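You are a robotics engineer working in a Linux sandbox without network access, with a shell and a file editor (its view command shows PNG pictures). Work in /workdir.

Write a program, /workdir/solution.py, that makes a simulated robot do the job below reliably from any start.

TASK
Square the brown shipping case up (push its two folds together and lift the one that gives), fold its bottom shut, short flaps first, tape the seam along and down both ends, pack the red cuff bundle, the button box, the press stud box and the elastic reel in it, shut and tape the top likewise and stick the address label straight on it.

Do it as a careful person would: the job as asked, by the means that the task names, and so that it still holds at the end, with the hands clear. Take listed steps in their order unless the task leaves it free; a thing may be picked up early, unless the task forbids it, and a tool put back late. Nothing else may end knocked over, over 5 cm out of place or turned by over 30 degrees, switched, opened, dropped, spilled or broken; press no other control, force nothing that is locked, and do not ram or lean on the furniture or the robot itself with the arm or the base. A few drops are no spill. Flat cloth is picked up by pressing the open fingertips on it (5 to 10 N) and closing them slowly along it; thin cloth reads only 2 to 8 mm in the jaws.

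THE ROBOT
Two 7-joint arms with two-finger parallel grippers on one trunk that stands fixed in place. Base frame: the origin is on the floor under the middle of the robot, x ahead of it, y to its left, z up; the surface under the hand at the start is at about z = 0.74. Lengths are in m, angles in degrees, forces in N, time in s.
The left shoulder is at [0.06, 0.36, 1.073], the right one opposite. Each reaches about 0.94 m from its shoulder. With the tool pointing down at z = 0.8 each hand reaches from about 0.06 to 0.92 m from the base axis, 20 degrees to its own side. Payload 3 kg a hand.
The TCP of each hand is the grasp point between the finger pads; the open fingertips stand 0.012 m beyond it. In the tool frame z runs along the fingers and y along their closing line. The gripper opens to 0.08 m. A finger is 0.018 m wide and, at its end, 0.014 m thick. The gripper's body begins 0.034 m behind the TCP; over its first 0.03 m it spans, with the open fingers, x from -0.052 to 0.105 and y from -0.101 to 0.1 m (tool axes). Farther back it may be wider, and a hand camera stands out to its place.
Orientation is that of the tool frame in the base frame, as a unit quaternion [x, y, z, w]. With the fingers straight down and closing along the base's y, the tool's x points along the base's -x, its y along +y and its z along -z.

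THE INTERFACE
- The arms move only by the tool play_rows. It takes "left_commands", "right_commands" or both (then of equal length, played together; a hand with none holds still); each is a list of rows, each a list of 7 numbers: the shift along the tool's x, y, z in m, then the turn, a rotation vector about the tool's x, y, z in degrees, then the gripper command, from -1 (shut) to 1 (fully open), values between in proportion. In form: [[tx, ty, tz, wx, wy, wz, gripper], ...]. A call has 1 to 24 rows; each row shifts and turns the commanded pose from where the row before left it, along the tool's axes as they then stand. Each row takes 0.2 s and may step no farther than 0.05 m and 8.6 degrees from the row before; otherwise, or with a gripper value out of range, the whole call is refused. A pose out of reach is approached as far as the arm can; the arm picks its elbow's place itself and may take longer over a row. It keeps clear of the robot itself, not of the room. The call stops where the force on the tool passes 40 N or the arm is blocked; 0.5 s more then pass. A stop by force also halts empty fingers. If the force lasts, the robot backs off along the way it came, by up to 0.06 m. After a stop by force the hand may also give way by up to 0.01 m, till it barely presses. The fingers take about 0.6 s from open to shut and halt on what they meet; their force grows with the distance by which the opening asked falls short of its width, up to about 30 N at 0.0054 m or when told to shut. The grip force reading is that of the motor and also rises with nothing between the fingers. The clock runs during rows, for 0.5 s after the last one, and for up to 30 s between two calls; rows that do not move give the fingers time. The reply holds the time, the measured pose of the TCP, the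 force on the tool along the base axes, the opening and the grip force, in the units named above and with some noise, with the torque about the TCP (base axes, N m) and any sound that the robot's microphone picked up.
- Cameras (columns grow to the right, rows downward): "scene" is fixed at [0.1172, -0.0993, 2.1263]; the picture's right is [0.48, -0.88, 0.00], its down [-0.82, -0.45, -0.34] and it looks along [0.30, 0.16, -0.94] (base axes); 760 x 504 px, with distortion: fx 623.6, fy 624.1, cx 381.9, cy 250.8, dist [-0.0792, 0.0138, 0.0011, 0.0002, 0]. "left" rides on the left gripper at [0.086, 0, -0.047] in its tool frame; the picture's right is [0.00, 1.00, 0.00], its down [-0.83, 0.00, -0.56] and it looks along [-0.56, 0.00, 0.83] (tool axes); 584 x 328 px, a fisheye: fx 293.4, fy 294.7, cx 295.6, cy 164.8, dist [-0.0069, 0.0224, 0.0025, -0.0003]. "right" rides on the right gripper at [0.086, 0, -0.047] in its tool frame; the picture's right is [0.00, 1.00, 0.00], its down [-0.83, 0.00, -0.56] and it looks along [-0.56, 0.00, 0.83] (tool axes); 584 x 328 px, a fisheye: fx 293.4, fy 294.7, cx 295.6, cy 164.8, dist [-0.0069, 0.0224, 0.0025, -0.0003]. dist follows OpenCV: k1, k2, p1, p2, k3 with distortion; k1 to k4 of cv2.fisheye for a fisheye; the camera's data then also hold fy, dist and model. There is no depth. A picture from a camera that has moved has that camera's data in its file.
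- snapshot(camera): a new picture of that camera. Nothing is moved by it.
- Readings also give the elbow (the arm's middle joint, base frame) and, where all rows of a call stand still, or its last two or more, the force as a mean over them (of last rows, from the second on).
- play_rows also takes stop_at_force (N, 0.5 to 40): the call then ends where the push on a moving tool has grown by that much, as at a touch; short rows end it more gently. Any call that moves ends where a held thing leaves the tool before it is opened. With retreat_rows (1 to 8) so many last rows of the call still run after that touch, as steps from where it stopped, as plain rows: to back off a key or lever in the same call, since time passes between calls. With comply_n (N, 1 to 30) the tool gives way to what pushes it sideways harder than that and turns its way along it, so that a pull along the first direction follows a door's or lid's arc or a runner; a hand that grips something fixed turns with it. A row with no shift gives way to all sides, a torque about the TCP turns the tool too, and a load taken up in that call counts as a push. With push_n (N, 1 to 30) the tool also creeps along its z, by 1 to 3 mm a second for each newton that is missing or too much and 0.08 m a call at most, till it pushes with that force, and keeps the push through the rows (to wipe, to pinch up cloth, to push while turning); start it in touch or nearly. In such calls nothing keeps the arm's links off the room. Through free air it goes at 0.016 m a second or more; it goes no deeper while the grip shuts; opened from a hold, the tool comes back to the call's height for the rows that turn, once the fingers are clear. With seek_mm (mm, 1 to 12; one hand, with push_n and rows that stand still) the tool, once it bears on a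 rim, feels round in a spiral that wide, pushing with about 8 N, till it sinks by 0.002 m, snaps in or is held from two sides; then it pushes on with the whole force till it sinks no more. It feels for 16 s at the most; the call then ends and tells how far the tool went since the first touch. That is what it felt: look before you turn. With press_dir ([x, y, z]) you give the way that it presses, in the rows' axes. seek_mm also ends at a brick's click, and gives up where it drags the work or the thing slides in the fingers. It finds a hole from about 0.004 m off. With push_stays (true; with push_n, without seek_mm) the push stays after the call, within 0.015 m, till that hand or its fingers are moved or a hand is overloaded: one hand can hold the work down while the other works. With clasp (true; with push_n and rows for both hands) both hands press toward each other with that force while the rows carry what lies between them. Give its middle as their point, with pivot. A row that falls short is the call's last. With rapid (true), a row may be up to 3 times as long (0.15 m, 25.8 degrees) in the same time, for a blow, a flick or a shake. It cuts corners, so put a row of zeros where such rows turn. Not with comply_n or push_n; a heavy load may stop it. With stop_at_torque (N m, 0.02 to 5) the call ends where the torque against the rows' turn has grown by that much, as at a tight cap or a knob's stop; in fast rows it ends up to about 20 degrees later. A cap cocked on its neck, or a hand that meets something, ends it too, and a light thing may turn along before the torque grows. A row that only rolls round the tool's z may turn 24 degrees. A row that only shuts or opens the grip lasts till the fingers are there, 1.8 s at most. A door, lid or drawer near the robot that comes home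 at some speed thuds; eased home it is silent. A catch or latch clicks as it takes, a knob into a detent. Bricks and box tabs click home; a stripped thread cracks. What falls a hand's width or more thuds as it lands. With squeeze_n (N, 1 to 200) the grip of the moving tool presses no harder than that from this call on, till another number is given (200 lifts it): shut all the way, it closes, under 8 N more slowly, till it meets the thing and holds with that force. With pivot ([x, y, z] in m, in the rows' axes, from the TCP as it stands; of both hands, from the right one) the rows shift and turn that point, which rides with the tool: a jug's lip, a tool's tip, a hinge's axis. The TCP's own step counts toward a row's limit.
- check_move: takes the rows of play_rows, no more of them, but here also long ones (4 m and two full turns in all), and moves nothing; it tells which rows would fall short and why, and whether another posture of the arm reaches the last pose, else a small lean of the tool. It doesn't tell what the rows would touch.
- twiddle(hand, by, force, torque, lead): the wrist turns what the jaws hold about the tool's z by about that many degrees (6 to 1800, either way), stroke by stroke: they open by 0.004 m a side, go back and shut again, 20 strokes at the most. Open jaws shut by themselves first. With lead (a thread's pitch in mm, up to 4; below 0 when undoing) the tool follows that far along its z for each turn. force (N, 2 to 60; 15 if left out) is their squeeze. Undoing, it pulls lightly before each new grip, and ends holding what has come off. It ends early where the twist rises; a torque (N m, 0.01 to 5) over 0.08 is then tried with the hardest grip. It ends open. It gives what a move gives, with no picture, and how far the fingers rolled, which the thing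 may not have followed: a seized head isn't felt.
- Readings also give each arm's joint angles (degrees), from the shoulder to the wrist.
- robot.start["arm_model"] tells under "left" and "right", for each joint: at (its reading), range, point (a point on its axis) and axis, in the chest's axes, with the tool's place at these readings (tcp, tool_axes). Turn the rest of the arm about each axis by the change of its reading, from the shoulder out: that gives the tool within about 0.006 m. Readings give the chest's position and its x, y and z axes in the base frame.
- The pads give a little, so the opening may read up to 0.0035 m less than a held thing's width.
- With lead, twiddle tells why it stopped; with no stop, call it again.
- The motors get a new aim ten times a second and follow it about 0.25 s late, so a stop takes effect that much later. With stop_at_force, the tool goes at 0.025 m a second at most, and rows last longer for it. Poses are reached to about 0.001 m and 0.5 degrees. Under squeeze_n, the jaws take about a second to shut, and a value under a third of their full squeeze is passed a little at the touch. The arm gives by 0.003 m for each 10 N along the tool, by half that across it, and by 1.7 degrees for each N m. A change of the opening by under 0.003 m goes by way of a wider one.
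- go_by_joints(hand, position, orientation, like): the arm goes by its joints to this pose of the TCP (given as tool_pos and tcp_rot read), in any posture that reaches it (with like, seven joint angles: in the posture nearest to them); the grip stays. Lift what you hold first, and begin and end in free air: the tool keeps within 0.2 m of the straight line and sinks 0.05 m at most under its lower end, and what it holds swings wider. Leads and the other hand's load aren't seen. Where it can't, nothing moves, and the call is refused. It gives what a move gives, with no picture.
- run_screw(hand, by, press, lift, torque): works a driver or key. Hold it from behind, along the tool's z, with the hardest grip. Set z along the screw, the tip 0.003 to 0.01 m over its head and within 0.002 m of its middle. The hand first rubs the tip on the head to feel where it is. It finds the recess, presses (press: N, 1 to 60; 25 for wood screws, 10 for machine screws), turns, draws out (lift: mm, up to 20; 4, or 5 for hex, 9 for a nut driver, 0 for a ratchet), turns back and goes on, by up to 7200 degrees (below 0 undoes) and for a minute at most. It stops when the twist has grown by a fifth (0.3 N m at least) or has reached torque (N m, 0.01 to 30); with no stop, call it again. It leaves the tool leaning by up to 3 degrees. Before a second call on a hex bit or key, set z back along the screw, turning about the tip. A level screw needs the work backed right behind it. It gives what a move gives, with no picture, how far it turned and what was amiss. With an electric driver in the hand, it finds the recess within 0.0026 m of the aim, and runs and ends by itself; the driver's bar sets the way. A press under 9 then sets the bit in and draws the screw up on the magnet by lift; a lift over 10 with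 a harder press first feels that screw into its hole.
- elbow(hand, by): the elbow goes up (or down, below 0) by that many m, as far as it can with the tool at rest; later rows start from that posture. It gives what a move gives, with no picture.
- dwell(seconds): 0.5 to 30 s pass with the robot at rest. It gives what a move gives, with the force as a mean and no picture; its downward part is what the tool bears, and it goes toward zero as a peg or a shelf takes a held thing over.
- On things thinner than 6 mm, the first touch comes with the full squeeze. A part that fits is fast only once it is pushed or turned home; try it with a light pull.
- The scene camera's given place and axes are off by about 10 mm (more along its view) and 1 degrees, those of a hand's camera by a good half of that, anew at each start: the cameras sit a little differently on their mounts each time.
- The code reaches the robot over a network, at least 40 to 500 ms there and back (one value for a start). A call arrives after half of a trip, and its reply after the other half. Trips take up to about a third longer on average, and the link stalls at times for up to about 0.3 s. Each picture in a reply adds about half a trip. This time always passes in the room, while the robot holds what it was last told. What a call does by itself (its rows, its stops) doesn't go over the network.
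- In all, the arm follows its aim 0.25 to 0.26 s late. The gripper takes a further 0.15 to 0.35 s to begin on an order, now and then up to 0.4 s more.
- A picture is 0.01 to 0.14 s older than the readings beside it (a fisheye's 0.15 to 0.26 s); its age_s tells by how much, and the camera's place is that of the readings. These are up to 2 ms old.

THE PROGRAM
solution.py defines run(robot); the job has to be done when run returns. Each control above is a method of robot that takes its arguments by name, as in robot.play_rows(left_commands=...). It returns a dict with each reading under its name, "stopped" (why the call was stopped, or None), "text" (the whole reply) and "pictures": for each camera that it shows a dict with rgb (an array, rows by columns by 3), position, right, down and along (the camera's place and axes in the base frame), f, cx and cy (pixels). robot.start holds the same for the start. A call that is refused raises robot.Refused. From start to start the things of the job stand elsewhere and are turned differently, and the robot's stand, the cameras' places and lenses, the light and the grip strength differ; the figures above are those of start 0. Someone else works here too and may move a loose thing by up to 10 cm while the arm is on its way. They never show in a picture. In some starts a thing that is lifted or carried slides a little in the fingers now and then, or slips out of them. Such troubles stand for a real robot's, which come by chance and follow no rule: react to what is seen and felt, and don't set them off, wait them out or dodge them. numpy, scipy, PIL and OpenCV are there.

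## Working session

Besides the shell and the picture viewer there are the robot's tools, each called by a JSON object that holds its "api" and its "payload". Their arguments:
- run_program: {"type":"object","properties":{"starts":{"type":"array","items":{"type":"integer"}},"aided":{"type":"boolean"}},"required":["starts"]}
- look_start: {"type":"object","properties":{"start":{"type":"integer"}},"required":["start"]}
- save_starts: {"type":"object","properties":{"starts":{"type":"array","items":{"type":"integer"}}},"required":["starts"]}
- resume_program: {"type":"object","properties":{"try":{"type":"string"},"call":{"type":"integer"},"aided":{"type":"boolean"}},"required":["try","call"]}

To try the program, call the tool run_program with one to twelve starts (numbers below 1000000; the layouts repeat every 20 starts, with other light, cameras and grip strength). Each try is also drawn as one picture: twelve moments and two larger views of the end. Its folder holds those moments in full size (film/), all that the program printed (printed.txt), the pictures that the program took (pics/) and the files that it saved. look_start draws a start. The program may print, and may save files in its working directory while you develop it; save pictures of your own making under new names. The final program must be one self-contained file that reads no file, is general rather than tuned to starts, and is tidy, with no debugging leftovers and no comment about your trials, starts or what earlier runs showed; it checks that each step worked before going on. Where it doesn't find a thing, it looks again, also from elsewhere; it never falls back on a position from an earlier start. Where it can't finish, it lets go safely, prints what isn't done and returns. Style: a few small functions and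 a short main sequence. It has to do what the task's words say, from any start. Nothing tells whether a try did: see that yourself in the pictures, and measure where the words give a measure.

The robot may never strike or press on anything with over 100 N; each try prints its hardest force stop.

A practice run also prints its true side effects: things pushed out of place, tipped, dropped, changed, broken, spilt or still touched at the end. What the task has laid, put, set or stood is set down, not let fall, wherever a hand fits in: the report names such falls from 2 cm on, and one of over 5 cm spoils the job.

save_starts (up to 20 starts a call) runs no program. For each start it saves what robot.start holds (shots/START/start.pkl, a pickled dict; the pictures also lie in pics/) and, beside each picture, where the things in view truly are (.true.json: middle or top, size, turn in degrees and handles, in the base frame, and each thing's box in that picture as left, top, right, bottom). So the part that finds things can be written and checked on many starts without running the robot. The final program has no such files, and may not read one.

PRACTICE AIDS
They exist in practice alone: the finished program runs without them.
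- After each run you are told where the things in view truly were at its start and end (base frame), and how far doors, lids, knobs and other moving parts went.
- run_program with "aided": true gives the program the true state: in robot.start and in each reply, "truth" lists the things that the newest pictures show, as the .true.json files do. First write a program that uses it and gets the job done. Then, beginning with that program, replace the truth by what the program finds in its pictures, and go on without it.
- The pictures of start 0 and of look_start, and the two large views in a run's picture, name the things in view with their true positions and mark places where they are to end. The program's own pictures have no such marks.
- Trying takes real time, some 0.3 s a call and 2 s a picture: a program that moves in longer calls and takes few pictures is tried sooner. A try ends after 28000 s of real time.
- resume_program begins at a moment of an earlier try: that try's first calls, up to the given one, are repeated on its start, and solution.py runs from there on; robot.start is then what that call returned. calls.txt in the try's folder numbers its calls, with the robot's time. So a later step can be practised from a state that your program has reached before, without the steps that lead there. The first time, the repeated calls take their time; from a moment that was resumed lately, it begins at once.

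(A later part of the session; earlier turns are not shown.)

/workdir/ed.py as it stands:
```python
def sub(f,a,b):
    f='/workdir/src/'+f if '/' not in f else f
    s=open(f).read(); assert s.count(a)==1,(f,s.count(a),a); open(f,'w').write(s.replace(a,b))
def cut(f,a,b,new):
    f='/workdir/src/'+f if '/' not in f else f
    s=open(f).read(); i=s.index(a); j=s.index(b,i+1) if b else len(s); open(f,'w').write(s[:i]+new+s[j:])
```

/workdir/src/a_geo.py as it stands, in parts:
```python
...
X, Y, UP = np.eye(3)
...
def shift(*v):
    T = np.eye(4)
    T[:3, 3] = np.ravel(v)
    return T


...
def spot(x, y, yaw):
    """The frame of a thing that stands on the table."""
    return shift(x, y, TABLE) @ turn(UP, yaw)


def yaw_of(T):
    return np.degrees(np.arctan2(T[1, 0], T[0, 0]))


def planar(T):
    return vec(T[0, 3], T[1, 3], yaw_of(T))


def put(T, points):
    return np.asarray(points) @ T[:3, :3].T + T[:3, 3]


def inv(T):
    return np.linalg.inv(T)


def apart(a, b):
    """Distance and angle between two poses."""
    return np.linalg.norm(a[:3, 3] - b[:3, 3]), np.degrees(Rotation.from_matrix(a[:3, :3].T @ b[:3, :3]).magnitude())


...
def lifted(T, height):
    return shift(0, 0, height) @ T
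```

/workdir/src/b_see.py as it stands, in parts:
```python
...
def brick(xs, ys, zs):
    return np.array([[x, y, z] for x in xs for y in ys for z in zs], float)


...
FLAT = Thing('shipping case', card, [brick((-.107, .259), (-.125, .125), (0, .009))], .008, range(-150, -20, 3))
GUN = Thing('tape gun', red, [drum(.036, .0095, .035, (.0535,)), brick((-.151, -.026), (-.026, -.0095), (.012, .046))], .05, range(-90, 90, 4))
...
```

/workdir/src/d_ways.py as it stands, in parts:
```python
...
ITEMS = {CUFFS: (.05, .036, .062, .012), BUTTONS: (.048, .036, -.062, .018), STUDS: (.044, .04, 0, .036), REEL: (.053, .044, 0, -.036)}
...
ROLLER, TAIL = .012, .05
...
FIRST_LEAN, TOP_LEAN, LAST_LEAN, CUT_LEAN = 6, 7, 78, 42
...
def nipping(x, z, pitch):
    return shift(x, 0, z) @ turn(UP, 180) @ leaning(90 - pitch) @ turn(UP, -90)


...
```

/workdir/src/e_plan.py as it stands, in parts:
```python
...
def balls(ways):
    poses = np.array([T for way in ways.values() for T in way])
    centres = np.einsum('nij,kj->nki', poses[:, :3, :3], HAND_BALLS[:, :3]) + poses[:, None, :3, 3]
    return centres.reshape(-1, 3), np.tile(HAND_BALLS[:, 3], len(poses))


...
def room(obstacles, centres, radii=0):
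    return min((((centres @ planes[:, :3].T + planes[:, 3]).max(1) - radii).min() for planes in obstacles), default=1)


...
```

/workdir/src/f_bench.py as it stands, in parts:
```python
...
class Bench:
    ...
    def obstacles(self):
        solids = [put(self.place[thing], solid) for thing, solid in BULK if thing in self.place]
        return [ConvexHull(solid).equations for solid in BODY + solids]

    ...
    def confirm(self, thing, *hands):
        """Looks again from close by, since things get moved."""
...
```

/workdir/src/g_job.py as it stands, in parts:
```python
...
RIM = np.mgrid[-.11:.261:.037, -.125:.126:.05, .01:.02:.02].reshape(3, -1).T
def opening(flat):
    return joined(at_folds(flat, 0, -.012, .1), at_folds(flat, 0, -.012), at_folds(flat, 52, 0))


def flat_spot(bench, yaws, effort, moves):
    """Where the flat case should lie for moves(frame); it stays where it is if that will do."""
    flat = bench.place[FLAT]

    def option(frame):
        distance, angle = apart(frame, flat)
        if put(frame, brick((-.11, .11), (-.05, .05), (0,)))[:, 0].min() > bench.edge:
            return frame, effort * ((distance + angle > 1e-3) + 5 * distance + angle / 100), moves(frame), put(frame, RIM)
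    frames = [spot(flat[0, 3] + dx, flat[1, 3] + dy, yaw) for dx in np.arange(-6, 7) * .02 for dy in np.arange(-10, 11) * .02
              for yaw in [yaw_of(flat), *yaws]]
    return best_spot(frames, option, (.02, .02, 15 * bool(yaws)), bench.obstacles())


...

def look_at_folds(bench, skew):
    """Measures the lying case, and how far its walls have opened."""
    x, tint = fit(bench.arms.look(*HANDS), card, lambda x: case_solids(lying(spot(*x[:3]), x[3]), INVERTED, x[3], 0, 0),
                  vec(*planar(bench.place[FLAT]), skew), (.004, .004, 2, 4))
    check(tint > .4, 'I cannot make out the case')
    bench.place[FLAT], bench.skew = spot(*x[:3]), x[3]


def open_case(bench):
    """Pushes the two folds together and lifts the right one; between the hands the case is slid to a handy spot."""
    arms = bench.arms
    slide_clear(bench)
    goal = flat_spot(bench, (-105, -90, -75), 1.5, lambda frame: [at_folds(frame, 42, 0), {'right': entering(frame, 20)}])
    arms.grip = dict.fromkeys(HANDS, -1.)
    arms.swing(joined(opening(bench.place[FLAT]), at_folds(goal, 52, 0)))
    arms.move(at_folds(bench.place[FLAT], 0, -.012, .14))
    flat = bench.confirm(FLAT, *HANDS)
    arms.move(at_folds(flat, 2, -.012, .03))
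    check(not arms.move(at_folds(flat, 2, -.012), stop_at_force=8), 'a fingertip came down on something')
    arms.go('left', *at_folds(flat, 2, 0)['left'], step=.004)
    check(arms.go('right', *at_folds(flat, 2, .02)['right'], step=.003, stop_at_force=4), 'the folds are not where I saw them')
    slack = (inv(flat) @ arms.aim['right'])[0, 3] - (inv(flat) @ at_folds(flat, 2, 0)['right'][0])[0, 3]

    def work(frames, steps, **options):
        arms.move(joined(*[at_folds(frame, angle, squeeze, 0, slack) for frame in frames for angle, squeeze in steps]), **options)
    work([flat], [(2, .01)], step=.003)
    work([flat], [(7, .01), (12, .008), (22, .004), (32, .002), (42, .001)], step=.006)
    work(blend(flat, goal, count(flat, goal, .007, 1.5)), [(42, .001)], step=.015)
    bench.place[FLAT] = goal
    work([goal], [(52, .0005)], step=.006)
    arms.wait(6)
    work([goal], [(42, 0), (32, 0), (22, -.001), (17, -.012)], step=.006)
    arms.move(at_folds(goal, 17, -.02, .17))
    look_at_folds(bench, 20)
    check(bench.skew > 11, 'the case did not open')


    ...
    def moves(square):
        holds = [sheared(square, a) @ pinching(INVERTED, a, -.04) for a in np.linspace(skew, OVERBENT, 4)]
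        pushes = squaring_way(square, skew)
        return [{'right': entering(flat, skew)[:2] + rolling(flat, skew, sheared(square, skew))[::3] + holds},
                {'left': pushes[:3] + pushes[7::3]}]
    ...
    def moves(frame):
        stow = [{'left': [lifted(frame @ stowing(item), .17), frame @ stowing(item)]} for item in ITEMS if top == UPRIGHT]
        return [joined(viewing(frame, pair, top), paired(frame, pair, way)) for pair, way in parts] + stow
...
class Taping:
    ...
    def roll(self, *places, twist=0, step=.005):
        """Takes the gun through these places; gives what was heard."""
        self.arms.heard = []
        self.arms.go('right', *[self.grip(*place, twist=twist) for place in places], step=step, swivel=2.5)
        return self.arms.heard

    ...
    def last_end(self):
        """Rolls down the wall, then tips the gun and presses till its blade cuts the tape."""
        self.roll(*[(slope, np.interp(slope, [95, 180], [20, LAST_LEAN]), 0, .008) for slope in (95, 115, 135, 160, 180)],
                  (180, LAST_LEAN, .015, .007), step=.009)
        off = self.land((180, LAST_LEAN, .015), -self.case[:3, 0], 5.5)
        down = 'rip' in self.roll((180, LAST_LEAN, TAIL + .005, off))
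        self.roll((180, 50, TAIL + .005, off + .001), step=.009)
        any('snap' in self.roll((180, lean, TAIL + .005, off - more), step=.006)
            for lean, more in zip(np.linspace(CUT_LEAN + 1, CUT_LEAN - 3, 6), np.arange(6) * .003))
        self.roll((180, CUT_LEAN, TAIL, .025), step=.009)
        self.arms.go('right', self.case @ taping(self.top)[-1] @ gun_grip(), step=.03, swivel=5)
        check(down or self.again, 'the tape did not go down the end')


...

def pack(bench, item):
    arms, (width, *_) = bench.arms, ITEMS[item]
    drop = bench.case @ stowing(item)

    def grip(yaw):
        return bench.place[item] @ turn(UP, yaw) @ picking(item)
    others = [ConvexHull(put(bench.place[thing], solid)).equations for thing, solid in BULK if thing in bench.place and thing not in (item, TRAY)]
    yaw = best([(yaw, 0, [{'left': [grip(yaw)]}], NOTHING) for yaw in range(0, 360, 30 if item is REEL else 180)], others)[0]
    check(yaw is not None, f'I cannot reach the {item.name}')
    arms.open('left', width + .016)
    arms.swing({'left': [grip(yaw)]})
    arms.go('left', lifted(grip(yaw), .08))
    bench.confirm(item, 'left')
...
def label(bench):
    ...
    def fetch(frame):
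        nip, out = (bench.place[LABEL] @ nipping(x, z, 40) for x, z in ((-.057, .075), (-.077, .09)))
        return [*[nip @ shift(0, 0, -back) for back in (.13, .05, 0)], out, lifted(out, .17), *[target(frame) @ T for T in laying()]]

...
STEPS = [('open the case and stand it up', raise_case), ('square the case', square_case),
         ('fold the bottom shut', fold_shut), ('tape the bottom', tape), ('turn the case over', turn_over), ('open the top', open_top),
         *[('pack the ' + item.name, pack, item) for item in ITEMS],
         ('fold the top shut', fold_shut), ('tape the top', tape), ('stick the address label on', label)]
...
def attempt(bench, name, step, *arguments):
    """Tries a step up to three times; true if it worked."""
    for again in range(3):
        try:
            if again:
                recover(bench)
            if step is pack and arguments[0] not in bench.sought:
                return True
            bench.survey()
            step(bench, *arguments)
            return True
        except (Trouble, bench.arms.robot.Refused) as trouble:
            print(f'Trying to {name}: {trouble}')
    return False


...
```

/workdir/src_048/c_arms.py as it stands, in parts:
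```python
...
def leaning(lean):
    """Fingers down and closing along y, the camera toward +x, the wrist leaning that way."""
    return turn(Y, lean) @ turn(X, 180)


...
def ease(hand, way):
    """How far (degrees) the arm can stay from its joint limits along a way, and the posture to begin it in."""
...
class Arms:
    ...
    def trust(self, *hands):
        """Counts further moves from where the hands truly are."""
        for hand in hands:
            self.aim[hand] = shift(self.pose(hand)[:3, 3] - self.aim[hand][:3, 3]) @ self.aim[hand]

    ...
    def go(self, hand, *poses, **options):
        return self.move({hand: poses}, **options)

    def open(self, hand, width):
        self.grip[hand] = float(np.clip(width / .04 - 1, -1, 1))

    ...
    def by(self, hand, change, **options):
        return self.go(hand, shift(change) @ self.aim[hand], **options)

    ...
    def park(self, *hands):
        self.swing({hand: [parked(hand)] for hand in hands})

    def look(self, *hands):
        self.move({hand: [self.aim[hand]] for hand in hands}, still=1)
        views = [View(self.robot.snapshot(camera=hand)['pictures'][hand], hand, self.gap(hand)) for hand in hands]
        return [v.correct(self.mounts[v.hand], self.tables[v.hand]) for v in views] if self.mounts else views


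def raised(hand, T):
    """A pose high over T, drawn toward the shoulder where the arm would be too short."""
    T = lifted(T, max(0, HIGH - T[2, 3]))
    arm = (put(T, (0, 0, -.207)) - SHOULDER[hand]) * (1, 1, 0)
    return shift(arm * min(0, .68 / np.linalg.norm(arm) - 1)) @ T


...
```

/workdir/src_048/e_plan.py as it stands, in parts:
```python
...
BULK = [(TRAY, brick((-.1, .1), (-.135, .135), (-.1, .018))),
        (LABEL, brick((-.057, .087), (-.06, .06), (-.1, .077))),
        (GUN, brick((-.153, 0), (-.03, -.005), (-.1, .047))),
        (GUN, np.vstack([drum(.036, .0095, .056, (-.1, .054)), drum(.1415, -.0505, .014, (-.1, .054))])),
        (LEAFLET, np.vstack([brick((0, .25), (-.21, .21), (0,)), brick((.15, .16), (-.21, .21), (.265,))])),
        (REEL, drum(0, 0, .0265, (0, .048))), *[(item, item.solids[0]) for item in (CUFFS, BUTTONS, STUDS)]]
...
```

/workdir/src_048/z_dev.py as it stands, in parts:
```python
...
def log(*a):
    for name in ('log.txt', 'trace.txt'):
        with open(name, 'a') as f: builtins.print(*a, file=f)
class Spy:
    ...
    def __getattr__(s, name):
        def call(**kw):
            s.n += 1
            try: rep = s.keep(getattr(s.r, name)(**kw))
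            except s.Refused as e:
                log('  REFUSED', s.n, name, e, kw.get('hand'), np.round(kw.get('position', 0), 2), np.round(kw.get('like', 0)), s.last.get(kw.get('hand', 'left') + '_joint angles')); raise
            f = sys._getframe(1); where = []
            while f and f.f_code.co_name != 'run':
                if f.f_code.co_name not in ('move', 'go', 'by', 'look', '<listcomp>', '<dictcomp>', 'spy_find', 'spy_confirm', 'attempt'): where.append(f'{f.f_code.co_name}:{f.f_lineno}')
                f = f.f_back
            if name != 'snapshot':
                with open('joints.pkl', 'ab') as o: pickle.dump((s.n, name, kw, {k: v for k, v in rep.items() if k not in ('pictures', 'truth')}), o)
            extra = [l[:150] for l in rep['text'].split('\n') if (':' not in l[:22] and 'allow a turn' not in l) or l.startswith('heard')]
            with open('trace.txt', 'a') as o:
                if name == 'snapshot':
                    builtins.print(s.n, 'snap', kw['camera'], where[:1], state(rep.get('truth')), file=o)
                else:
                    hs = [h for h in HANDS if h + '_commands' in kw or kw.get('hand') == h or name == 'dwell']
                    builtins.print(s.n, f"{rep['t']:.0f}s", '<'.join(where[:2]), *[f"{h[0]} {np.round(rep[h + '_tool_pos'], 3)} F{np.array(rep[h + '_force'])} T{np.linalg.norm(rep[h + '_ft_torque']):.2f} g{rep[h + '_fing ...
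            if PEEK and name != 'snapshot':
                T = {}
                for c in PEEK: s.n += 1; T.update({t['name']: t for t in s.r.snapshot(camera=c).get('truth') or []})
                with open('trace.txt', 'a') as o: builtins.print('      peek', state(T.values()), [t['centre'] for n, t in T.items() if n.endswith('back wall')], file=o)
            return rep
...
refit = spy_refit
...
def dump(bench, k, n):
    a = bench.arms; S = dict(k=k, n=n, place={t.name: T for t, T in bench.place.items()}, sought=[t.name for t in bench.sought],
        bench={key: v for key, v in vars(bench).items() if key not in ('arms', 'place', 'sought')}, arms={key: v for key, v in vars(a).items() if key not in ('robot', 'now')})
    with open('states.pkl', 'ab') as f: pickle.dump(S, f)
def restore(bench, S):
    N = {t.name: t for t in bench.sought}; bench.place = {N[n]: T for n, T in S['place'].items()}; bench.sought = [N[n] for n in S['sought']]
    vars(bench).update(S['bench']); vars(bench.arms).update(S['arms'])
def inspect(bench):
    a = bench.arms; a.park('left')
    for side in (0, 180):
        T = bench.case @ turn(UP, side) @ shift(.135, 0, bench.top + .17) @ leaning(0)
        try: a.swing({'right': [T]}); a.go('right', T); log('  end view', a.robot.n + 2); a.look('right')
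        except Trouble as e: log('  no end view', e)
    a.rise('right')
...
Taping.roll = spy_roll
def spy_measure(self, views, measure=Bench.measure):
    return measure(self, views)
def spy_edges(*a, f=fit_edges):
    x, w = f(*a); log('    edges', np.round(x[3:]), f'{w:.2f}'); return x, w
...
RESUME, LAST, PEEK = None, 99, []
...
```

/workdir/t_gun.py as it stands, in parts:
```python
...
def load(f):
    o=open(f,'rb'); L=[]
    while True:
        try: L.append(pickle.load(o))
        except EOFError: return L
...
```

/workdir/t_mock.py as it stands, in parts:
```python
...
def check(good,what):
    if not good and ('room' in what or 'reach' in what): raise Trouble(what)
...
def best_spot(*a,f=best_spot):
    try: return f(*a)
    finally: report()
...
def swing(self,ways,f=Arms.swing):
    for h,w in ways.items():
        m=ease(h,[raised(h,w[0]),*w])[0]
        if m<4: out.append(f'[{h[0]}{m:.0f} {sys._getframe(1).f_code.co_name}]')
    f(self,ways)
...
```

```bash
cd /workdir && cat src/b_see.py; cat t_mock.py
```

```text
# ---------------------------------------------------------------- seeing

CAMERA = shift(.086, 0, -.047) @ turn(Y, -34) @ turn(UP, 90)


class View:
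    """A picture of a hand camera; its colours are log ratios to those of the table."""

    def __init__(self, picture, hand, gap):
        self.hand, self.gap, self.rgb = hand, gap, picture['rgb']
        self.pose = np.eye(4)
        self.pose[:3] = np.c_[picture['right'], picture['down'], picture['along'], picture['position']]
        self.focal, self.centre = vec(picture['f'], picture['fy']), vec(picture['cx'], picture['cy'])
        self.lens = [*picture['dist'][::-1], 1]
        logs = np.log(cv2.GaussianBlur(self.rgb.astype(np.float32), (0, 0), .7) + 3)
        self.colour = logs @ np.float32([[1, 0, 0], [-1, -1, 1], [0, 1, 0]])

    def correct(self, mount, table):
        self.pose, self.colour = self.pose @ mount, self.colour - table
        return self

    def pixels(self, rays):
        r = np.hypot(rays[..., :1], rays[..., 1:2]) + 1e-9
        t = np.minimum(np.arctan2(r, rays[..., 2:]), 1.4)
        return rays[..., :2] * t * np.polyval(self.lens, t * t) / r * self.focal + self.centre

    def sample(self, image, points, outside=0):
        """The image's values where a grid of points in the room is seen."""
        pixels = np.float32(self.pixels(put(inv(self.pose), points)))
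        return cv2.remap(image, pixels, None, cv2.INTER_LINEAR, borderValue=(outside,) * 3)

    def weight(self, tint):
        """How much each pixel has the tint, from -1 to 1; 0 where the hand's own fingers are."""
        fingers = [np.vstack([brick((-.011, .011), (-.002, .018), (.014,)), brick((-.011, .011), (-.002, .036), (-.034,))])
                   * (1, side, 1) + (0, side * self.gap / 2, 0) for side in (1, -1)]
        hidden = draw([self.pixels(put(inv(CAMERA), finger)) for finger in fingers], self.rgb.shape[:2])
        return np.float32(np.clip(tint(*np.moveaxis(self.colour, -1, 0)), -1, 1) * (hidden == 0))


def plane(height, cell, xs=(.15, 1.15), ys=(-.8, .8)):
    x, y = np.mgrid[xs[0]:xs[1]:cell, ys[0]:ys[1]:cell]
    return np.dstack([x, y, np.full_like(x, TABLE + height)])


def table_colour(views):
    found = np.vstack([v.sample(v.colour, plane(0, .01, (.55, .72), (-.6, .6)), 99).reshape(-1, 3) for v in views])
    found = found[found[:, 2] < 6]
    colour = np.median(found, 0)
    for _ in range(10):
        colour = found[np.hypot(*(found - colour)[:, :2].T) < .035].mean(0)
    return colour


def landmarks(view, table):
    """Rays to the picture's features, whether they lie on bare table, and their descriptors."""
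    grid = plane(0, .0012)
    grey = cv2.createCLAHE(3, (4, 4)).apply(cv2.cvtColor(view.rgb, cv2.COLOR_RGB2GRAY))
    seen = view.sample(cv2.erode(np.full_like(grey, 255), np.ones((9, 9)), borderValue=0), grid)
    keys, descriptors = cv2.SIFT_create(2000, contrastThreshold=.015).detectAndCompute(view.sample(grey, grid), seen)
    points = grid[0, 0] + .0012 * np.array([[k.pt[1] - .25, k.pt[0] - .25, 0] for k in keys])
    strange = cv2.dilate(np.hypot(*(cv2.blur(view.colour, (3, 3)) - table).T[:2]).T, np.ones((9, 9)))
    rays = put(inv(view.pose), points)
    return np.c_[rays / np.linalg.norm(rays, axis=1)[:, None], view.sample(strange, points[None])[0] < .07], descriptors


def calibrate(views, tables):
    """Each camera's true place on its mount: rays to one feature must meet, on bare table at its height."""
    marks = [landmarks(v, tables[v.hand]) for v in views]
    pairs = np.array([[i, j, *marks[i][0][m.queryIdx], *marks[j][0][m.trainIdx]]
                      for i in range(len(views)) for j in range(i)
                      for m, n in cv2.BFMatcher().knnMatch(marks[i][1], marks[j][1], k=2) if m.distance < .8 * n.distance])

    def mounts(x):
        return {hand: shift(m[:3]) @ turn(m[3:], 1) for hand, m in zip(HANDS, x.reshape(2, 6))}

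    def meet(x, pairs):
        mount = mounts(x)
        A, B = np.array([v.pose @ mount[v.hand] for v in views])[pairs[:, :2].T.astype(int)]
        a, b = np.einsum('nij,nj->ni', A[:, :3, :3], pairs[:, 2:5]), np.einsum('nij,nj->ni', B[:, :3, :3], pairs[:, 6:9])
        n, base = np.cross(a, b), B[:, :3, 3] - A[:, :3, 3]
        sine = np.linalg.norm(n, axis=1) + 1e-9
        return (base * n).sum(1) / sine, A[:, 2, 3] + a[:, 2] * (np.cross(base, b) * n).sum(1) / sine ** 2 - TABLE, sine

    x, spread = np.zeros(12), np.tile([.006] * 3 + [.6] * 3, 2)
    for gate in (.02, .006, .003):
        miss, height, sine = meet(x, pairs)
        good = (abs(miss) < gate) & (sine > .15) & (abs(height - .1) < .15)
        kept, bare = pairs[good], (pairs[:, 5] * pairs[:, 9] * (abs(height) < 2 * gate))[good]

        def errors(x):
            miss, height, sine = meet(x, kept)
            return np.r_[miss / gate * 4, height * sine * bare / gate * 3, x / spread]
        x = least_squares(errors, x, x_scale=spread, loss='soft_l1').x
    return mounts(x)


def brick(xs, ys, zs):
    return np.array([[x, y, z] for x in xs for y in ys for z in zs], float)


def drum(x, y, radius, zs):
    return np.array([[x + radius * cosd(a), y + radius * sind(a), z] for a in range(0, 360, 15) for z in zs])


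def card(r, b, _):
    t = 6.5 * r - 5.1 * b
    return np.where((t < -1.1) | (.62 * r + .78 * b > .2), -.1, 2.2 * t - 1.1)


def red(r, b, _):
    return np.minimum(5 * (r - .45), 6 * (b + .15))


def neutral(r, b, _):
    return 10 * (b - .13)


def white(r, b, light):
    return np.minimum(4 * (light + .1), 14 * (b - .14))


class Thing:
    """What a thing looks like: convex solids of one tint, on average the least at least. It is sought at a height
    and at some yaws."""

    def __init__(self, name, tint, solids, height, yaws, least=.1):
        self.name, self.tint, self.solids, self.height, self.yaws, self.least = name, tint, solids, height, yaws, least


ALL_ROUND = range(-90, 90, 5)
FLAT = Thing('shipping case', card, [brick((-.107, .259), (-.125, .125), (0, .009))], .008, range(-150, -20, 3))
GUN = Thing('tape gun', red, [drum(.036, .0095, .035, (.0535,)), brick((-.151, -.026), (-.026, -.0095), (.012, .046))], .05, range(-90, 90, 4))
LABEL = Thing('address label', white, [brick((-.057, .057), (-.038, .038), (.075,))], .075, range(-80, 80, 4))
TRAY = Thing('tray', neutral, [brick((-.1, .1), (-.135, .135), (0, .016))], .012, ALL_ROUND)
LEAFLET = Thing('leaflet', white, [brick((0, .05), (-.21, .21), (0,))], 0, range(-40, 40, 2))
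CUFFS = Thing('red cuff bundle', red, [brick((-.056, .056), (-.025, .025), (.004, .04))], .035, ALL_ROUND)
BUTTONS = Thing('button box', lambda r, b, _: 5 * (b - r - .75), [brick((-.0375, .0375), (-.024, .024), (.004, .04))], .035, ALL_ROUND, -.72)
STUDS = Thing('press stud box', lambda r, b, _: 6 * (-r - b - .02), [brick((-.033, .033), (-.022, .022), (.004, .044))], .04, ALL_ROUND, -.72)
REEL = Thing('elastic reel', white, [drum(0, 0, .0178, (.048,))], .048, [0])


def draw(outlines, shape):
    image = np.zeros(shape, np.uint8)
    for outline in outlines:
        cv2.fillConvexPoly(image, cv2.convexHull(np.int32(np.round(outline * 16))), 255, cv2.LINE_AA, 4)
    return image


def search(views, thing, allowed):
    """The best match for the thing's outline in a map of the table, and how clear that match is (up to 2)."""
    cell, grid = .004, plane(thing.height, .004)
    maps = np.array([v.sample(v.weight(thing.tint), grid, np.nan) for v in views])
    chart = np.float32(np.nansum(maps, 0) / np.maximum(np.isfinite(maps).sum(0), 1))
    if thing is not REEL:
        chart = cv2.morphologyEx(chart, cv2.MORPH_CLOSE, cv2.getStructuringElement(cv2.MORPH_ELLIPSE, (13, 13)))
    half, mask = int(max(np.hypot(*s.T[:2]).max() for s in thing.solids) / cell) + 6, allowed(grid)
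    best = (-9, None)
    for yaw in thing.yaws:
        inside = np.float32(draw([put(turn(UP, yaw), s)[:, 1::-1] / cell + half for s in thing.solids], (2 * half + 1,) * 2))
        ring = cv2.dilate(inside, cv2.getStructuringElement(cv2.MORPH_ELLIPSE, (7, 7))) - inside
        match = np.where(mask, cv2.filter2D(chart, -1, inside / inside.sum() - ring / ring.sum()), -9)
        if match.max() > best[0]:
            best = (match.max(), vec(*grid.reshape(-1, 3)[match.argmax(), :2], yaw))
    return best


def climb(score, x, steps, halvings):
    """Changes one number of x at a time, by ever smaller steps, for as long as the score grows."""
    best, steps = score(x), np.diag(steps)
    for _ in range(halvings):
        for _ in range(10):
            before = best
            for step in (*steps, *-steps):
                trial = score(x + step)
                if trial > best:
                    best, x = trial, x + step
            if best is before:
                break
        steps = steps / 2
    return x, best


def fit(views, tint, solids, x, steps, slack=.03):
    """Adjusts x until the silhouette of solids(x) covers the tint best; also gives the mean tint in it."""
    corners, windows = np.vstack(solids(x)), []
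    middle = (corners.max(0) + corners.min(0)) / 2
    for view in views:
        eye = view.pose[:3, 3]
        axes = Rotation.align_vectors([middle - eye], [UP])[0].as_matrix()
        seen = (corners - eye) @ axes
        span = min(2., ((abs(seen[:, :2]).max(1) + slack) / np.maximum(seen[:, 2], .02)).max())
        across, down = np.meshgrid(*[np.linspace(-span, span, 401)] * 2)
        weight = view.sample(view.weight(tint), eye + np.dstack([across, down, np.ones_like(down)]) @ axes.T)
        windows.append((eye, axes, 200 / span, weight))

    def cover(x):
        total, area, parts = 0, 0, solids(x)
        for eye, axes, scale, weight in windows:
            seen = [(s - eye) @ axes for s in parts]
            image = draw([s[:, :2] / np.maximum(s[:, 2:], .02) * scale + 200 for s in seen], weight.shape)
            total += cv2.sumElems(cv2.multiply(weight, image, dtype=cv2.CV_32F))[0]
            area += cv2.sumElems(cv2.multiply(abs(weight), image, dtype=cv2.CV_32F))[0]
        return total, total / max(area, 5000)

    x, (_, mean) = climb(cover, x, steps, 6)
    return x, mean


def edge_points(bricks):
    """Points along all edges of the bricks, and for each its edge's direction."""
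    corners = np.array(bricks)
    first, last = np.array([(i, i + bit) for bit in (1, 2, 4) for i in range(8) if not i & bit]).T
    along = (corners[:, last] - corners[:, first]).reshape(-1, 1, 3)
    points = corners[:, first].reshape(-1, 1, 3) + np.linspace(.04, .96, 16)[:, None] * along
    return points, np.broadcast_to(along, points.shape)


def in_sight(eye, points, bricks):
    seen = np.ones(points.shape[:-1], bool)
    for corners in bricks:
        sides = corners[[4, 2, 1]] - corners[0]
        margin = .0003 / np.linalg.norm(sides, axis=1)
        start, end = ((p - corners[0]) @ inv(sides) for p in (eye, points))
        crossings = (np.array([margin, 1 - margin])[:, None, None] - start) / (end - start + 1e-12)
        seen &= crossings.min(0).max(-1) > np.minimum(crossings.max(0).min(-1), 1)
    return seen


def fit_edges(views, bricks, x, steps):
    """Adjusts x until the visible edges of bricks(x) lie on the pictures' edges; also gives how well (0 to 1)."""
    guess, steps = x, np.array(steps)
    for blur in (4, 2, 1):
        (points, along), probes = edge_points(bricks(x)), []
        for view in views:
            seen = in_sight(view.pose[:3, 3], points, bricks(x)) & (view.sample(view.weight(lambda *_: 1), points) > .99)
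            ends = [view.pixels(put(inv(view.pose), p[seen])) for p in (points, points + .02 * along)]
            normals = (ends[1] - ends[0])[:, ::-1] * (1, -1)
            image = cv2.GaussianBlur(np.log(view.rgb + np.float32(10)), (0, 0), blur) * blur
            probes.append((view, seen, normals, np.gradient(image, axis=1), np.gradient(image, axis=0)))

        def match(x):
            points, total, length = edge_points(bricks(x))[0], 0, 1e-9
            for view, seen, normals, *slopes in probes:
                weight, at = np.hypot(*normals.T) + 1e-9, points[seen][None]
                across = sum(view.sample(slope, at)[0] * normal[:, None] for slope, normal in zip(slopes, normals.T))
                contrast = np.linalg.norm(across, axis=1) / weight
                total, length = total + weight @ (contrast / (contrast + .1)), length + weight.sum()
            return total / length - 2e-4 * (((x - guess) / steps) ** 2).sum()
        x, worth = climb(match, x, steps * blur / 4, 3)
    return x, worth


def refit(views, thing, frame):
    """The thing's frame near a guess, and the mean tint in its silhouette there."""
    x, tint = fit(views, thing.tint, lambda x: [put(spot(*x), s) for s in thing.solids], planar(frame), (.004, .004, 4))
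    return spot(*x), tint


def locate(views, thing, allowed):
    """The thing's frame on the table, or None where these views don't show it."""
    clear, x = search(views, thing, allowed)
    if thing is LEAFLET:
        return spot(*x) if clear > .35 else None
    return refit(views, thing, spot(*x))[0] if clear > .55 else None


def near(T, radius):
    return lambda grid: np.hypot(*(grid - T[:3, 3]).T[:2]).T < radius


def front_edge(views):
    """How far ahead the table begins."""
    grid = plane(0, .004, ys=(-.5, .5))
    bare = np.array([v.sample(v.weight(lambda r, b, light: np.minimum(.1 - np.hypot(r, b), light + .5)), grid, np.nan) for v in views])
    share = (bare > 0).sum((0, 2)) / np.maximum(np.isfinite(bare).sum((0, 2)), 1)
    return grid[np.argmax(np.convolve(np.minimum(share, .3), [1] * 8 + [-1] * 8, 'same')[:130]), 0, 0]
"""kinematic mock: checks python errors + planner on saved layouts"""
import sys,os,pickle,glob
src=''.join(open(f).read() for f in sorted(glob.glob('/workdir/src/*.py')) if 'z_dev' not in f)
exec(src); np.set_printoptions(precision=3,suppress=True,linewidth=170)
LAY=pickle.load(open('/workdir/layouts.pkl','rb')); out=[]
def log(*a): pass
WHY=0
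class Fake:
    class Refused(Exception): pass
    def __init__(s):
        s.T={h:parked(h) for h in HANDS}; s.t=0; s.n=0; s.start=s.rep()
    def rep(s,stopped=None):
        e=elbow_room({h:[s.T[h]] for h in HANDS})
        if e<-.03:
            f=sys._getframe(); N=[]
            while f: N.append(f.f_code.co_name); f=f.f_back
            out.append(f'ARMS{e*1000:.0f}:'+N[-2][:6])
        d=dict(text='heard: rip, snap',stopped=stopped,t=s.t); s.n+=1
        for h in HANDS: d.update({h+'_tool_pos':s.T[h][:3,3],h+'_tcp_rot':Rotation.from_matrix(s.T[h][:3,:3]).as_quat(),h+'_force':[0,0,0],h+'_finger_gap':.044 if h=='left' else .022 if STEP[0]=='tape' else .003})
        return d
    def play_rows(s,**k):
        for h in HANDS:
            R=k.get(h+'_commands',[]); assert len(R)<=24
            for r in R:
                assert np.linalg.norm(r[:3])<=.05 and np.linalg.norm(r[3:6])<=8.6,r
                s.T[h]=s.T[h]@shift(r[:3])@turn(vec(*r[3:6]),1)
                watch(s)
                if not len(postures(h,s.T[h])): out.append(f'UNREACH {h} '+sys._getframe(2).f_code.co_name+sys._getframe(3).f_code.co_name)
            if R: n=len(R)
        s.t+=.2*n+.8; return s.rep()
    def dwell(s,seconds): s.t+=seconds; return s.rep()
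    def go_by_joints(s,hand,position,orientation,like):
        s.T[hand]=shift(position); s.T[hand][:3,:3]=Rotation.from_quat(orientation).as_matrix(); s.t+=3; watch(s); return s.rep()
def check(good,what):
    if not good and ('room' in what or 'reach' in what): raise Trouble(what)
Arms.look=lambda s,*h:[]
def fit(views,tint,solids,x,steps,slack=0): return x,1
def fit_edges(views,b,x,steps): return x,1
LASTBEST=[]
def best(o,ob,b=best):
    w,s=b(o,ob); LASTBEST[:]=[w,s,o,ob]
    if not isinstance(w,np.ndarray) and s<3: report()
    return w,s
def best_spot(*a,f=best_spot):
    try: return f(*a)
    finally: report()
def report():
    w,s,o,ob=LASTBEST
    out.append((f'({w[0,3]:.2f},{w[1,3]:.2f},{yaw_of(w):.0f})' if isinstance(w,np.ndarray) else str(w))+f'{s:.0f}')
    if s<WHY and w is not None:
        _,cost,moves,load=next(x for x in o if x[0] is w)
        names=['body']*3+[t.name[-4:] for t,_ in BULK if t in BENCH.place]
        if len(names)!=len(ob): names=['?']*len(ob)
        T=[(600*room([p],load),'load/'+n) for p,n in zip(ob,names)]+[(600*room([p],*balls(m)),f'h{i}/'+n) for p,n in zip(ob,names) for i,m in enumerate(moves)]
        T+=[(600*elbow_room(m),f'elbow{i}') for i,m in enumerate(moves)]+[(ease(h,[raised(h,y[0]),*y])[0],f'ease{i}{h[0]}') for i,m in enumerate(moves) for h,y in m.items()]
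        out.append('<'+' '.join(f'{n}:{v:.0f}' for v,n in sorted(T)[:3] if v<8)+'>')
def swing(self,ways,f=Arms.swing):
    for h,w in ways.items():
        m=ease(h,[raised(h,w[0]),*w])[0]
        if m<4: out.append(f'[{h[0]}{m:.0f} {sys._getframe(1).f_code.co_name}]')
    f(self,ways)
Arms.swing=swing
NEAR={}
def watch(s):
    step=STEP[0]; held={'tape':('right',[GUN]),'pack':('left',[TRAY,*ITEMS]),'label':('right',[LABEL])}.get(step,('',[]))
    for h in HANDS:
        c,r=balls({h:[s.T[h]]})
        for n,p in OBS:
            if h==held[0] and n in held[1]: continue
            key=(h[0],getattr(n,'name',n)[-4:]); d=room([p],c,r)
            if n=='table' : d=room([p],c[2:],r[2:])
            if d<NEAR.get(key,(.004,))[0]:
                f=sys._getframe(); N=[]
                while f: N.append(f'{f.f_code.co_name[:7]}:{f.f_lineno}') if f.f_code.co_name not in ('watch','play_rows','move','go','by','go_by_joints') else 0; f=f.f_back
                NEAR[key]=(d,N[0])
STEP=[0]
for k in eval(sys.argv[1]):
    F,e=LAY[k]; r=Fake(); BENCH=b=Bench(Arms(r)); b.edge=e; b.place={t:F[t.name] for t in b.sought}; out.clear()
    OBS=[(t,ConvexHull(put(b.place[t],s)).equations) for t,s in BULK]+[('body',ConvexHull(s).equations) for s in BODY]+[('table',ConvexHull(brick((e,1.2),(-.7,.7),(0,TABLE))).equations)]
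    for i,(name,step,*a) in enumerate(STEPS):
        n=len(out); STEP[0]=step.__name__; NEAR.clear()
        try: step(b,*a)
        except Exception as ex: import traceback; out.append(f'CRASH {ex!r} {traceback.extract_tb(ex.__traceback__)[1:][-2:]}'); break
        if step is pack: out[n:]=[o for o in out[n:] if o[0]=='[' or o[0]=='U' or o[0]=='<']; OBS=[o for o in OBS if o[0] is not a[0]]
        out+=[f'NEAR {h} {t} {d*1000:.0f} {w}' for (h,t),(d,w) in NEAR.items()]
        if len(out)>n: out.insert(n,'| '+step.__name__[:4])
    print(k,*out,f't {r.t:.0f} calls {r.n}',flush=True)
```

```bash
cd /workdir && cat ed.py && python - <<'E'
from ed import *
cut('z_dev.py',"def spy_measure","def spy_edges","""def spy_fit(views, tint, solids, x, steps, slack=.03, f=fit):
    x, t = f(views, tint, solids, x, steps, slack)
    if sys._getframe(1).f_code.co_name != 'refit': log('    fit', sys._getframe(1).f_code.co_name, np.round(x, 3), f'{t:.2f}')
    return x, t
fit = spy_fit
def print(*a):
    e = sys.exc_info()[1]
    log('TROUBLE' if e else 'SAID', *a, [f'{f.name}:{f.lineno}' for f in traceback.extract_tb(e.__traceback__)][1:] if e else '', 'call', ROBOT[0].n)
    builtins.print(*a)
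ROBOT = []
""")
E
grep -n "def spy_edges" -A3 src/z_dev.py; grep -h "slide_clear" runs/04[4-8]*/trace.txt | head -20
```

```text
def sub(f,a,b):
    f='/workdir/src/'+f if '/' not in f else f
    s=open(f).read(); assert s.count(a)==1,(f,s.count(a),a); open(f,'w').write(s.replace(a,b))
def cut(f,a,b,new):
    f='/workdir/src/'+f if '/' not in f else f
    s=open(f).read(); i=s.index(a); j=s.index(b,i+1) if b else len(s); open(f,'w').write(s[:i]+new+s[j:])
102:def spy_edges(*a, f=fit_edges):
103-    x, w = f(*a); log('    edges', np.round(x[3:]), f'{w:.2f}'); return x, w
104-fit_edges = spy_edges
105-RESUME, LAST, PEEK = None, 99, []
18 36s slide_clear:889<open_case:902 r [0.501 0.028 0.881] F[-0.1 -0.8  0.6] T0.05 g0.08 m55
21 39s slide_clear:891<open_case:902 r [0.497 0.021 0.782] F[ 0.  -0.1  0.8] T0.05 g0.08 m55
22 41s slide_clear:892<open_case:902 r [0.496 0.02  0.765] F[ 0.3 -0.6  0.2] T0.03 g0.08 m55 stopped in row 1 (right hand): the force on the tool changed by as much as was asked; the commanded pose now lies on the row's line, as far along as t
23 43s slide_clear:893<open_case:902 r [0.478 0.021 0.765] F[3.1 0.  7.2] T0.11 g0.0796 m52
24 45s slide_clear:895<open_case:902 r [0.476 0.021 0.96 ] F[0.  0.9 0.4] T0.04 g0.08 m52
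25 46s spy_look:1261<slide_clear:896 r [0.476 0.022 0.96 ] F[-0.1 -0.2  0. ] T0.03 g0.08 m52
18 37s slide_clear:889<open_case:902 r [ 0.528 -0.158  0.882] F[-0.5  0.5  0.2] T0.05 g0.08 m38
21 40s slide_clear:891<open_case:902 r [ 0.528 -0.162  0.782] F[-0.8  0.3  0.3] T0.05 g0.08 m40
22 42s slide_clear:892<open_case:902 r [ 0.528 -0.162  0.765] F[-1.1 -1.3  2.1] T0.13 g0.08 m41 stopped in row 1 (right hand): the force on the tool changed by as much as was asked; the commanded pose now lies on the row's line, as far along as t
23 47s slide_clear:893<open_case:902 r [ 0.489 -0.044  0.765] F[-0.1 -2.   8.4] T0.07 g0.08 m46
24 49s slide_clear:895<open_case:902 r [ 0.487 -0.042  0.96 ] F[-0.3 -0.8 -1. ] T0.01 g0.08 m45
25 50s spy_look:1261<slide_clear:896 r [ 0.487 -0.042  0.961] F[-0.1  0.3 -0.1] T0.03 g0.08 m45
18 38s slide_clear:889<open_case:902 r [ 0.511 -0.031  0.879] F[ 1.5 -0.1 -0.9] T0.04 g0.08 m48
21 40s slide_clear:891<open_case:902 r [ 0.506 -0.035  0.783] F[-0.2 -0.5  0.8] T0.02 g0.08 m48
22 42s slide_clear:892<open_case:902 r [ 0.506 -0.034  0.765] F[-0.6 -1.   2.3] T0.06 g0.08 m49 stopped in row 1 (right hand): the force on the tool changed by as much as was asked; the commanded pose now lies on the row's line, as far along as t
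23 45s slide_clear:893<open_case:902 r [0.527 0.005 0.765] F[-1.8 -3.   7.7] T0.09 g0.0799 m58
24 47s slide_clear:895<open_case:902 r [0.524 0.004 0.964] F[ 0.6  0.6 -0.5] T0.04 g0.08 m57
25 48s spy_look:1261<slide_clear:896 r [0.525 0.004 0.964] F[ 0.4  0.1 -0.5] T0.04 g0.08 m57
18 37s slide_clear:923<open_case:936 r [ 0.539 -0.061  0.881] F[-0.6 -0.2  0.4] T0.02 g0.0799 m50
21 40s slide_clear:925<open_case:936 r [ 0.538 -0.068  0.783] F[0.2 0.9 0.6] T0.05 g0.0799 m50
```

```bash
cd /workdir && python - <<'E'
from ed import *
cut('z_dev.py',"RESUME, LAST, PEEK",None,"""RESUME, LAST, PEEK, ENDS, ALL = None, 99, [], 1, STEPS
def spy_attempt(bench, name, *a, f=attempt):
    k, robot = [s[0] for s in ALL].index(name), ROBOT[0]
    if RESUME and name == STEPS[0][0]: restore(bench, pickle.loads(base64.b64decode(RESUME)))
    dump(bench, k, robot.n); log(f"#{k} {name} (call {robot.n}, t {robot.last['t']:.0f})")
    try:
        ok = f(bench, name, *a)
        if ok and a[0] is tape and ENDS: inspect(bench)
    except Exception: log(traceback.format_exc()); return False
    if ok and name == STEPS[-1][0]: dump(bench, k + 1, robot.n)
    return ok
attempt = spy_attempt
def run(robot, real=run):
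    global STEPS
    S = pickle.loads(base64.b64decode(RESUME)) if RESUME else dict(k=0, n=0)
    robot = Spy(robot, S['n']); ROBOT[:] = [robot]; STEPS = ALL[S['k']:LAST]
    real(robot)
    log('end', robot.n, robot.last['t'], 'grip', robot.last['left_grip_force'], robot.last['right_grip_force'])
    robot.snapshot(camera='scene')
""")
sub('z_dev.py',"'spy_confirm', 'attempt')","'spy_confirm', 'attempt', 'spy_attempt', 'spy_look', 'spy_roll')")
cut('g_job.py',"def flat_spot","def look_at_folds",'''def flat_spot(bench, effort, moves):
    """Where the flat case should lie for moves(frame); it stays where it is if that will do."""
    flat = bench.place[FLAT]

    def option(frame):
        distance, angle = apart(frame, flat)
        if put(frame, brick((-.11, .11), (-.05, .05), (0,)))[:, 0].min() > bench.edge:
            return frame, effort * ((distance + angle > 1e-3) + 5 * distance + angle / 50), moves(frame), put(frame, RIM)
    frames = [spot(flat[0, 3] + dx, flat[1, 3] + dy, yaw) for dx in np.arange(-6, 7) * .02 for dy in np.arange(-10, 11) * .02
              for yaw in (yaw_of(flat), -105, -90, -75)]
    return best_spot(frames, option, (.02, .02, 15), bench.obstacles())


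def slide_clear(bench):
    """Drags the flat case to where the hands can get at its folds."""
    arms, press = bench.arms, shift(.075, 0, .022) @ leaning(0)
    goal = flat_spot(bench, 5, lambda frame: [opening(frame)])
    if not np.allclose(goal, bench.place[FLAT], atol=.004):
        arms.open('right', .08)
        arms.park('left')
        arms.swing({'right': [bench.place[FLAT] @ press, goal @ press]})
        arms.go('right', lifted(bench.place[FLAT] @ press, .12))
        flat = bench.confirm(FLAT, 'right')
        arms.go('right', lifted(flat @ press, .02))
        check(arms.go('right', lifted(flat @ press, -.008), stop_at_force=3), 'the flat case is not there')
        arms.go('right', *[arms.aim['right']] * 5, goal @ inv(flat) @ arms.aim['right'], step=.009, swivel=2, push_n=8)
        arms.trust('right')
        arms.by('right', .2 * UP)
        bench.place[FLAT] = refit(arms.look('right'), FLAT, goal)[0]


''')
sub('g_job.py',"flat_spot(bench, (-105, -90, -75), 1.5, lambda","flat_spot(bench, 1.5, lambda")
sub('g_job.py',"return [*[nip @ shift(0, 0, -back) for back in (.13, .05, 0)], out,","return [lifted(nip @ shift(0, 0, -.07), .05), nip @ shift(0, 0, -.045), nip, out,")
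sub('g_job.py',"""        any('snap' in self.roll((180, lean, TAIL + .005, off - more), step=.006)
            for lean, more in zip(np.linspace(CUT_LEAN + 1, CUT_LEAN - 3, 6), np.arange(6) * .003))
""","""        for k in range(6):
            if 'snap' in self.roll((180, CUT_LEAN + 1 - .8 * k, TAIL + .005, off - .003 * k), step=.006):
                break
""")
sub('g_job.py',"""            if step is pack and arguments[0] not in bench.sought:
                return True
""","")
sub('g_job.py',"""def pack(bench, item):
    arms, (width, *_) = bench.arms, ITEMS[item]
""","""def pack(bench, item):
    if item not in bench.sought:
        return
    arms, (width, *_) = bench.arms, ITEMS[item]
""")
E
sed -i 's/^WHY=0/WHY=2/' t_mock.py; time ./mock '(2,12,13,4,7,5)'
```

```text
2 | rais (0.45,0.07,-90)7 (0.55,0.09,-105)8 (0.55,0.04,-105)12 | fold (0.59,0.04,60)11 | tape (0.63,0.04,-180)9 | turn (0.55,0.00,-15)11 | open (0.50,0.04,26)5 | pack <h0/?:2 h0/?:8> | pack <h0/?:5> | tape (0.61,0.04,-180)9 | labe (0.55,0.00,15)11 NEAR r  gun -7 label:1457 t 1078 calls 423
4 | rais (0.56,-0.03,-106)10 (0.56,-0.03,-106)10 (0.51,-0.06,-105)11 | fold (0.55,-0.06,-30)10 | tape (0.65,-0.05,165)-1 <load/flet:6 ease0r:6 ease1r:6> | turn (0.55,-0.10,-30)10 | open (0.55,-0.00,60)8 | pack <h0/?:3 h0/?:8> | pack <h0/?:5> | tape (0.63,-0.00,173)7 | labe (0.55,-0.06,15)10 t 1062 calls 416
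5 | rais (0.44,-0.06,-94)-2 <h0/ gun:5 h0/ gun:6> (0.54,-0.04,-90)6 (0.59,-0.05,-90)4 | fold (0.55,-0.10,-30)8 | tape (0.55,0.02,-150)-7 <load/tray:4 elbow1:5 ease0r:6> | turn (0.55,-0.06,-15)10 | open (0.51,-0.05,-15)3 | pack <h0/?:3> | pack <h0/?:5> | tape (0.55,0.00,-154)0 <h0/ gun:6 h1/ gun:6> | labe (0.55,-0.02,15)12 t 1073 calls 424
7 | rais (0.50,-0.23,-105)6 (0.62,-0.18,-105)4 (0.62,-0.21,-105)5 | fold (0.60,-0.17,-45)10 | tape (0.68,-0.17,165)-23 <load/flet:0 h0/body:1 h1/body:1> NEAR r body -6 roll:1346 | turn (0.56,-0.29,-15)10 | open (0.52,-0.14,-22)8 | pack <h0/?:3> | tape (0.63,-0.11,-176)-14 <h0/body:2 h1/body:2 ease0r:3> [r2 tape] NEAR r body -4 roll:1346 | labe (0.52,-0.17,45)7 NEAR r body -29 rise:510 t 1081 calls 423
12 | rais (0.52,0.09,-75)7 (0.52,0.09,-75)16 (0.52,0.10,-90)12 | fold (0.56,0.10,30)10 | tape (0.60,0.10,-180)8 | turn (0.60,0.06,0)12 | open (0.60,0.10,45)11 | pack <h0/?:4> | tape (0.60,0.10,-180)11 | labe (0.60,0.10,15)12 NEAR r  gun -12 label:1457 t 1073 calls 423
13 | rais (0.57,-0.02,-105)1 <> (0.57,-0.04,-105)14 (0.61,-0.06,-105)12 | fold (0.61,-0.06,45)11 | tape (0.61,0.06,-180)6 | turn (0.61,-0.10,-30)10 | open (0.61,-0.06,45)10 | pack <h0/?:3> | tape (0.69,-0.02,165)6 | labe (0.61,0.02,15)10 NEAR r  gun -12 label:1457 t 1084 calls 424
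real	1m55.739s
user	3m40.630s
sys	0m0.440s
```

```bash
cd /workdir && cat > t_l1.py <<'E'
import sys,os,pickle,glob
src=''.join(open(f).read() for f in sorted(glob.glob('/workdir/src/*.py')) if 'z_dev' not in f)
exec(src); np.set_printoptions(precision=3,suppress=True,linewidth=170)
print(src.split('\n')[1456])
LAY=pickle.load(open('/workdir/layouts.pkl','rb'))
for k in range(20):
    F,e=LAY[k]; L=F['address label']; G=F['tape gun']
    obs=[ConvexHull(put(G,s)).equations for t,s in BULK if t is GUN]
    row=[]
    for pitch in (40,30,20):
        nip,out=(L@nipping(x,z,pitch) for x,z in ((-.057,.075),(-.077,.09)))
        way=[lifted(nip @ shift(0, 0, -.07), .05), nip @ shift(0, 0, -.045), nip, out]
        row.append([int(1000*room(obs,*balls({'r':[T]}))) for T in way]+[int(ease('right',[raised('right',way[0]),*way,lifted(out,.17)])[0])])
    print(k,planar(L),planar(inv(L)@G),row)
E
python t_l1.py
```

```text
    arms.go('right', out, step=.004)
0 [ 0.751 -0.3   -0.25 ] [-0.202 -0.165  0.5  ] [[72, 66, 37, 52, 10], [72, 51, 29, 44, -4], [71, 35, 20, 35, -7]]
1 [ 0.794 -0.237 12.875] [-0.263 -0.145  8.875] [[69, 49, 37, 52, 13], [44, 49, 34, 44, -5], [44, 30, 17, 30, -10]]
2 [ 0.712 -0.165 34.875] [ -0.26  -0.05 -29.5 ] [[69, 3, 7, -6, 14], [43, -15, 11, -4, 15], [17, -13, 15, 0, 11]]
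3 [ 0.853 -0.254 -6.125] [-0.239 -0.214 15.   ] [[107, 66, 58, 57, 28], [106, 51, 55, 55, 17], [92, 41, 53, 43, 10]]
4 [ 0.716 -0.27  20.75 ] [ -0.258  -0.102 -21.625] [[69, 25, 40, 31, 9], [43, 25, 35, 33, 7], [20, 26, 15, 30, 5]]
5 [ 0.745 -0.197 -0.5  ] [-0.206 -0.208 -5.5  ] [[116, 66, 52, 52, 21], [114, 51, 42, 44, 11], [94, 35, 40, 41, 7]]
6 [ 0.807 -0.215  1.   ] [-0.252 -0.168 22.375] [[69, 63, 37, 52, 23], [58, 51, 29, 44, 7], [58, 33, 18, 32, 1]]
7 [ 0.787 -0.349 -7.25 ] [-0.152 -0.228 19.25 ] [[124, 66, 39, 52, 16], [114, 51, 39, 44, 1], [94, 42, 38, 38, -2]]
8 [  0.833  -0.115 -11.5  ] [-0.156 -0.277 -2.   ] [[132, 99, 99, 99, 26], [114, 100, 99, 99, 26], [109, 101, 99, 99, 28]]
9 [ 0.764 -0.12   3.5  ] [-0.23  -0.189 -7.375] [[97, 66, 52, 52, 28], [97, 51, 40, 44, 16], [89, 35, 36, 37, 10]]
10 [ 0.701 -0.321 -5.5  ] [-0.201 -0.207  8.5  ] [[105, 66, 43, 52, 9], [105, 51, 40, 44, 0], [94, 35, 30, 35, -1]]
11 [ 0.807 -0.303  4.625] [-0.246 -0.136  4.   ] [[69, 39, 37, 43, 13], [43, 38, 29, 44, -7], [37, 30, 17, 30, -15]]
12 [ 0.826 -0.197 35.   ] [ -0.252  -0.036 -42.625] [[69, 3, 0, -10, 23], [43, -18, 3, -12, 8], [17, -21, 8, -6, 17]]
13 [ 0.916 -0.2   33.5  ] [ -0.282   0.008 -24.25 ] [[69, 3, 3, -10, 23], [43, -18, 7, -12, 11], [17, -26, 13, -5, 6]]
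14 [  0.783  -0.246 -29.25 ] [-0.175 -0.211 18.375] [[107, 66, 37, 52, 27], [106, 51, 29, 44, 25], [94, 35, 28, 35, 28]]
15 [ 0.852 -0.194 12.25 ] [-0.276 -0.114 14.875] [[69, 25, 37, 33, 21], [43, 24, 29, 35, -2], [17, 26, 15, 30, -15]]
16 [ 0.834 -0.208 -8.   ] [-0.259 -0.137  3.25 ] [[69, 44, 37, 49, 27], [43, 44, 34, 44, 27], [39, 30, 17, 30, 19]]
17 [  0.746  -0.107 -28.875] [-0.131 -0.353 22.25 ] [[165, 161, 161, 161, 27], [168, 163, 161, 161, 25], [171, 165, 161, 161, 25]]
18 [  0.797  -0.282 -20.25 ] [-0.12  -0.328 16.75 ] [[149, 143, 139, 140, 27], [150, 145, 138, 142, 25], [154, 146, 139, 142, 27]]
19 [ 0.932 -0.273  7.5  ] [-0.251 -0.181  0.25 ] [[84, 66, 52, 52, 27], [84, 51, 45, 45, 5], [84, 35, 43, 43, -11]]
```

```bash
cd /workdir && python - <<'E'
from ed import *
sub('g_job.py',"nipping(x, z, 40) for x, z in ((-.057, .075), (-.077, .09))","nipping(x, z, 45) for x, z in ((-.057, .075), (-.073, .093))")
E
./mock '(2,12)'; ./mk
```

```text
2 | rais (0.45,0.07,-90)7 (0.55,0.09,-105)8 (0.55,0.04,-105)12 | fold (0.59,0.04,60)11 | tape (0.63,0.04,-180)9 | turn (0.55,0.00,-15)11 | open (0.50,0.04,26)5 | pack <h0/?:2 h0/?:8> | pack <h0/?:5> | tape (0.61,0.04,-180)9 | labe (0.55,0.00,15)11 NEAR r  gun -2 label:1457 t 1078 calls 423
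12 | rais (0.52,0.09,-75)7 (0.52,0.09,-75)16 (0.52,0.10,-90)12 | fold (0.56,0.10,30)10 | tape (0.60,0.10,-180)8 | turn (0.60,0.06,0)12 | open (0.60,0.10,45)11 | pack <h0/?:4> | tape (0.60,0.10,-180)11 | labe (0.60,0.10,15)12 NEAR r  gun -7 label:1457 t 1073 calls 423
1648 lines
```

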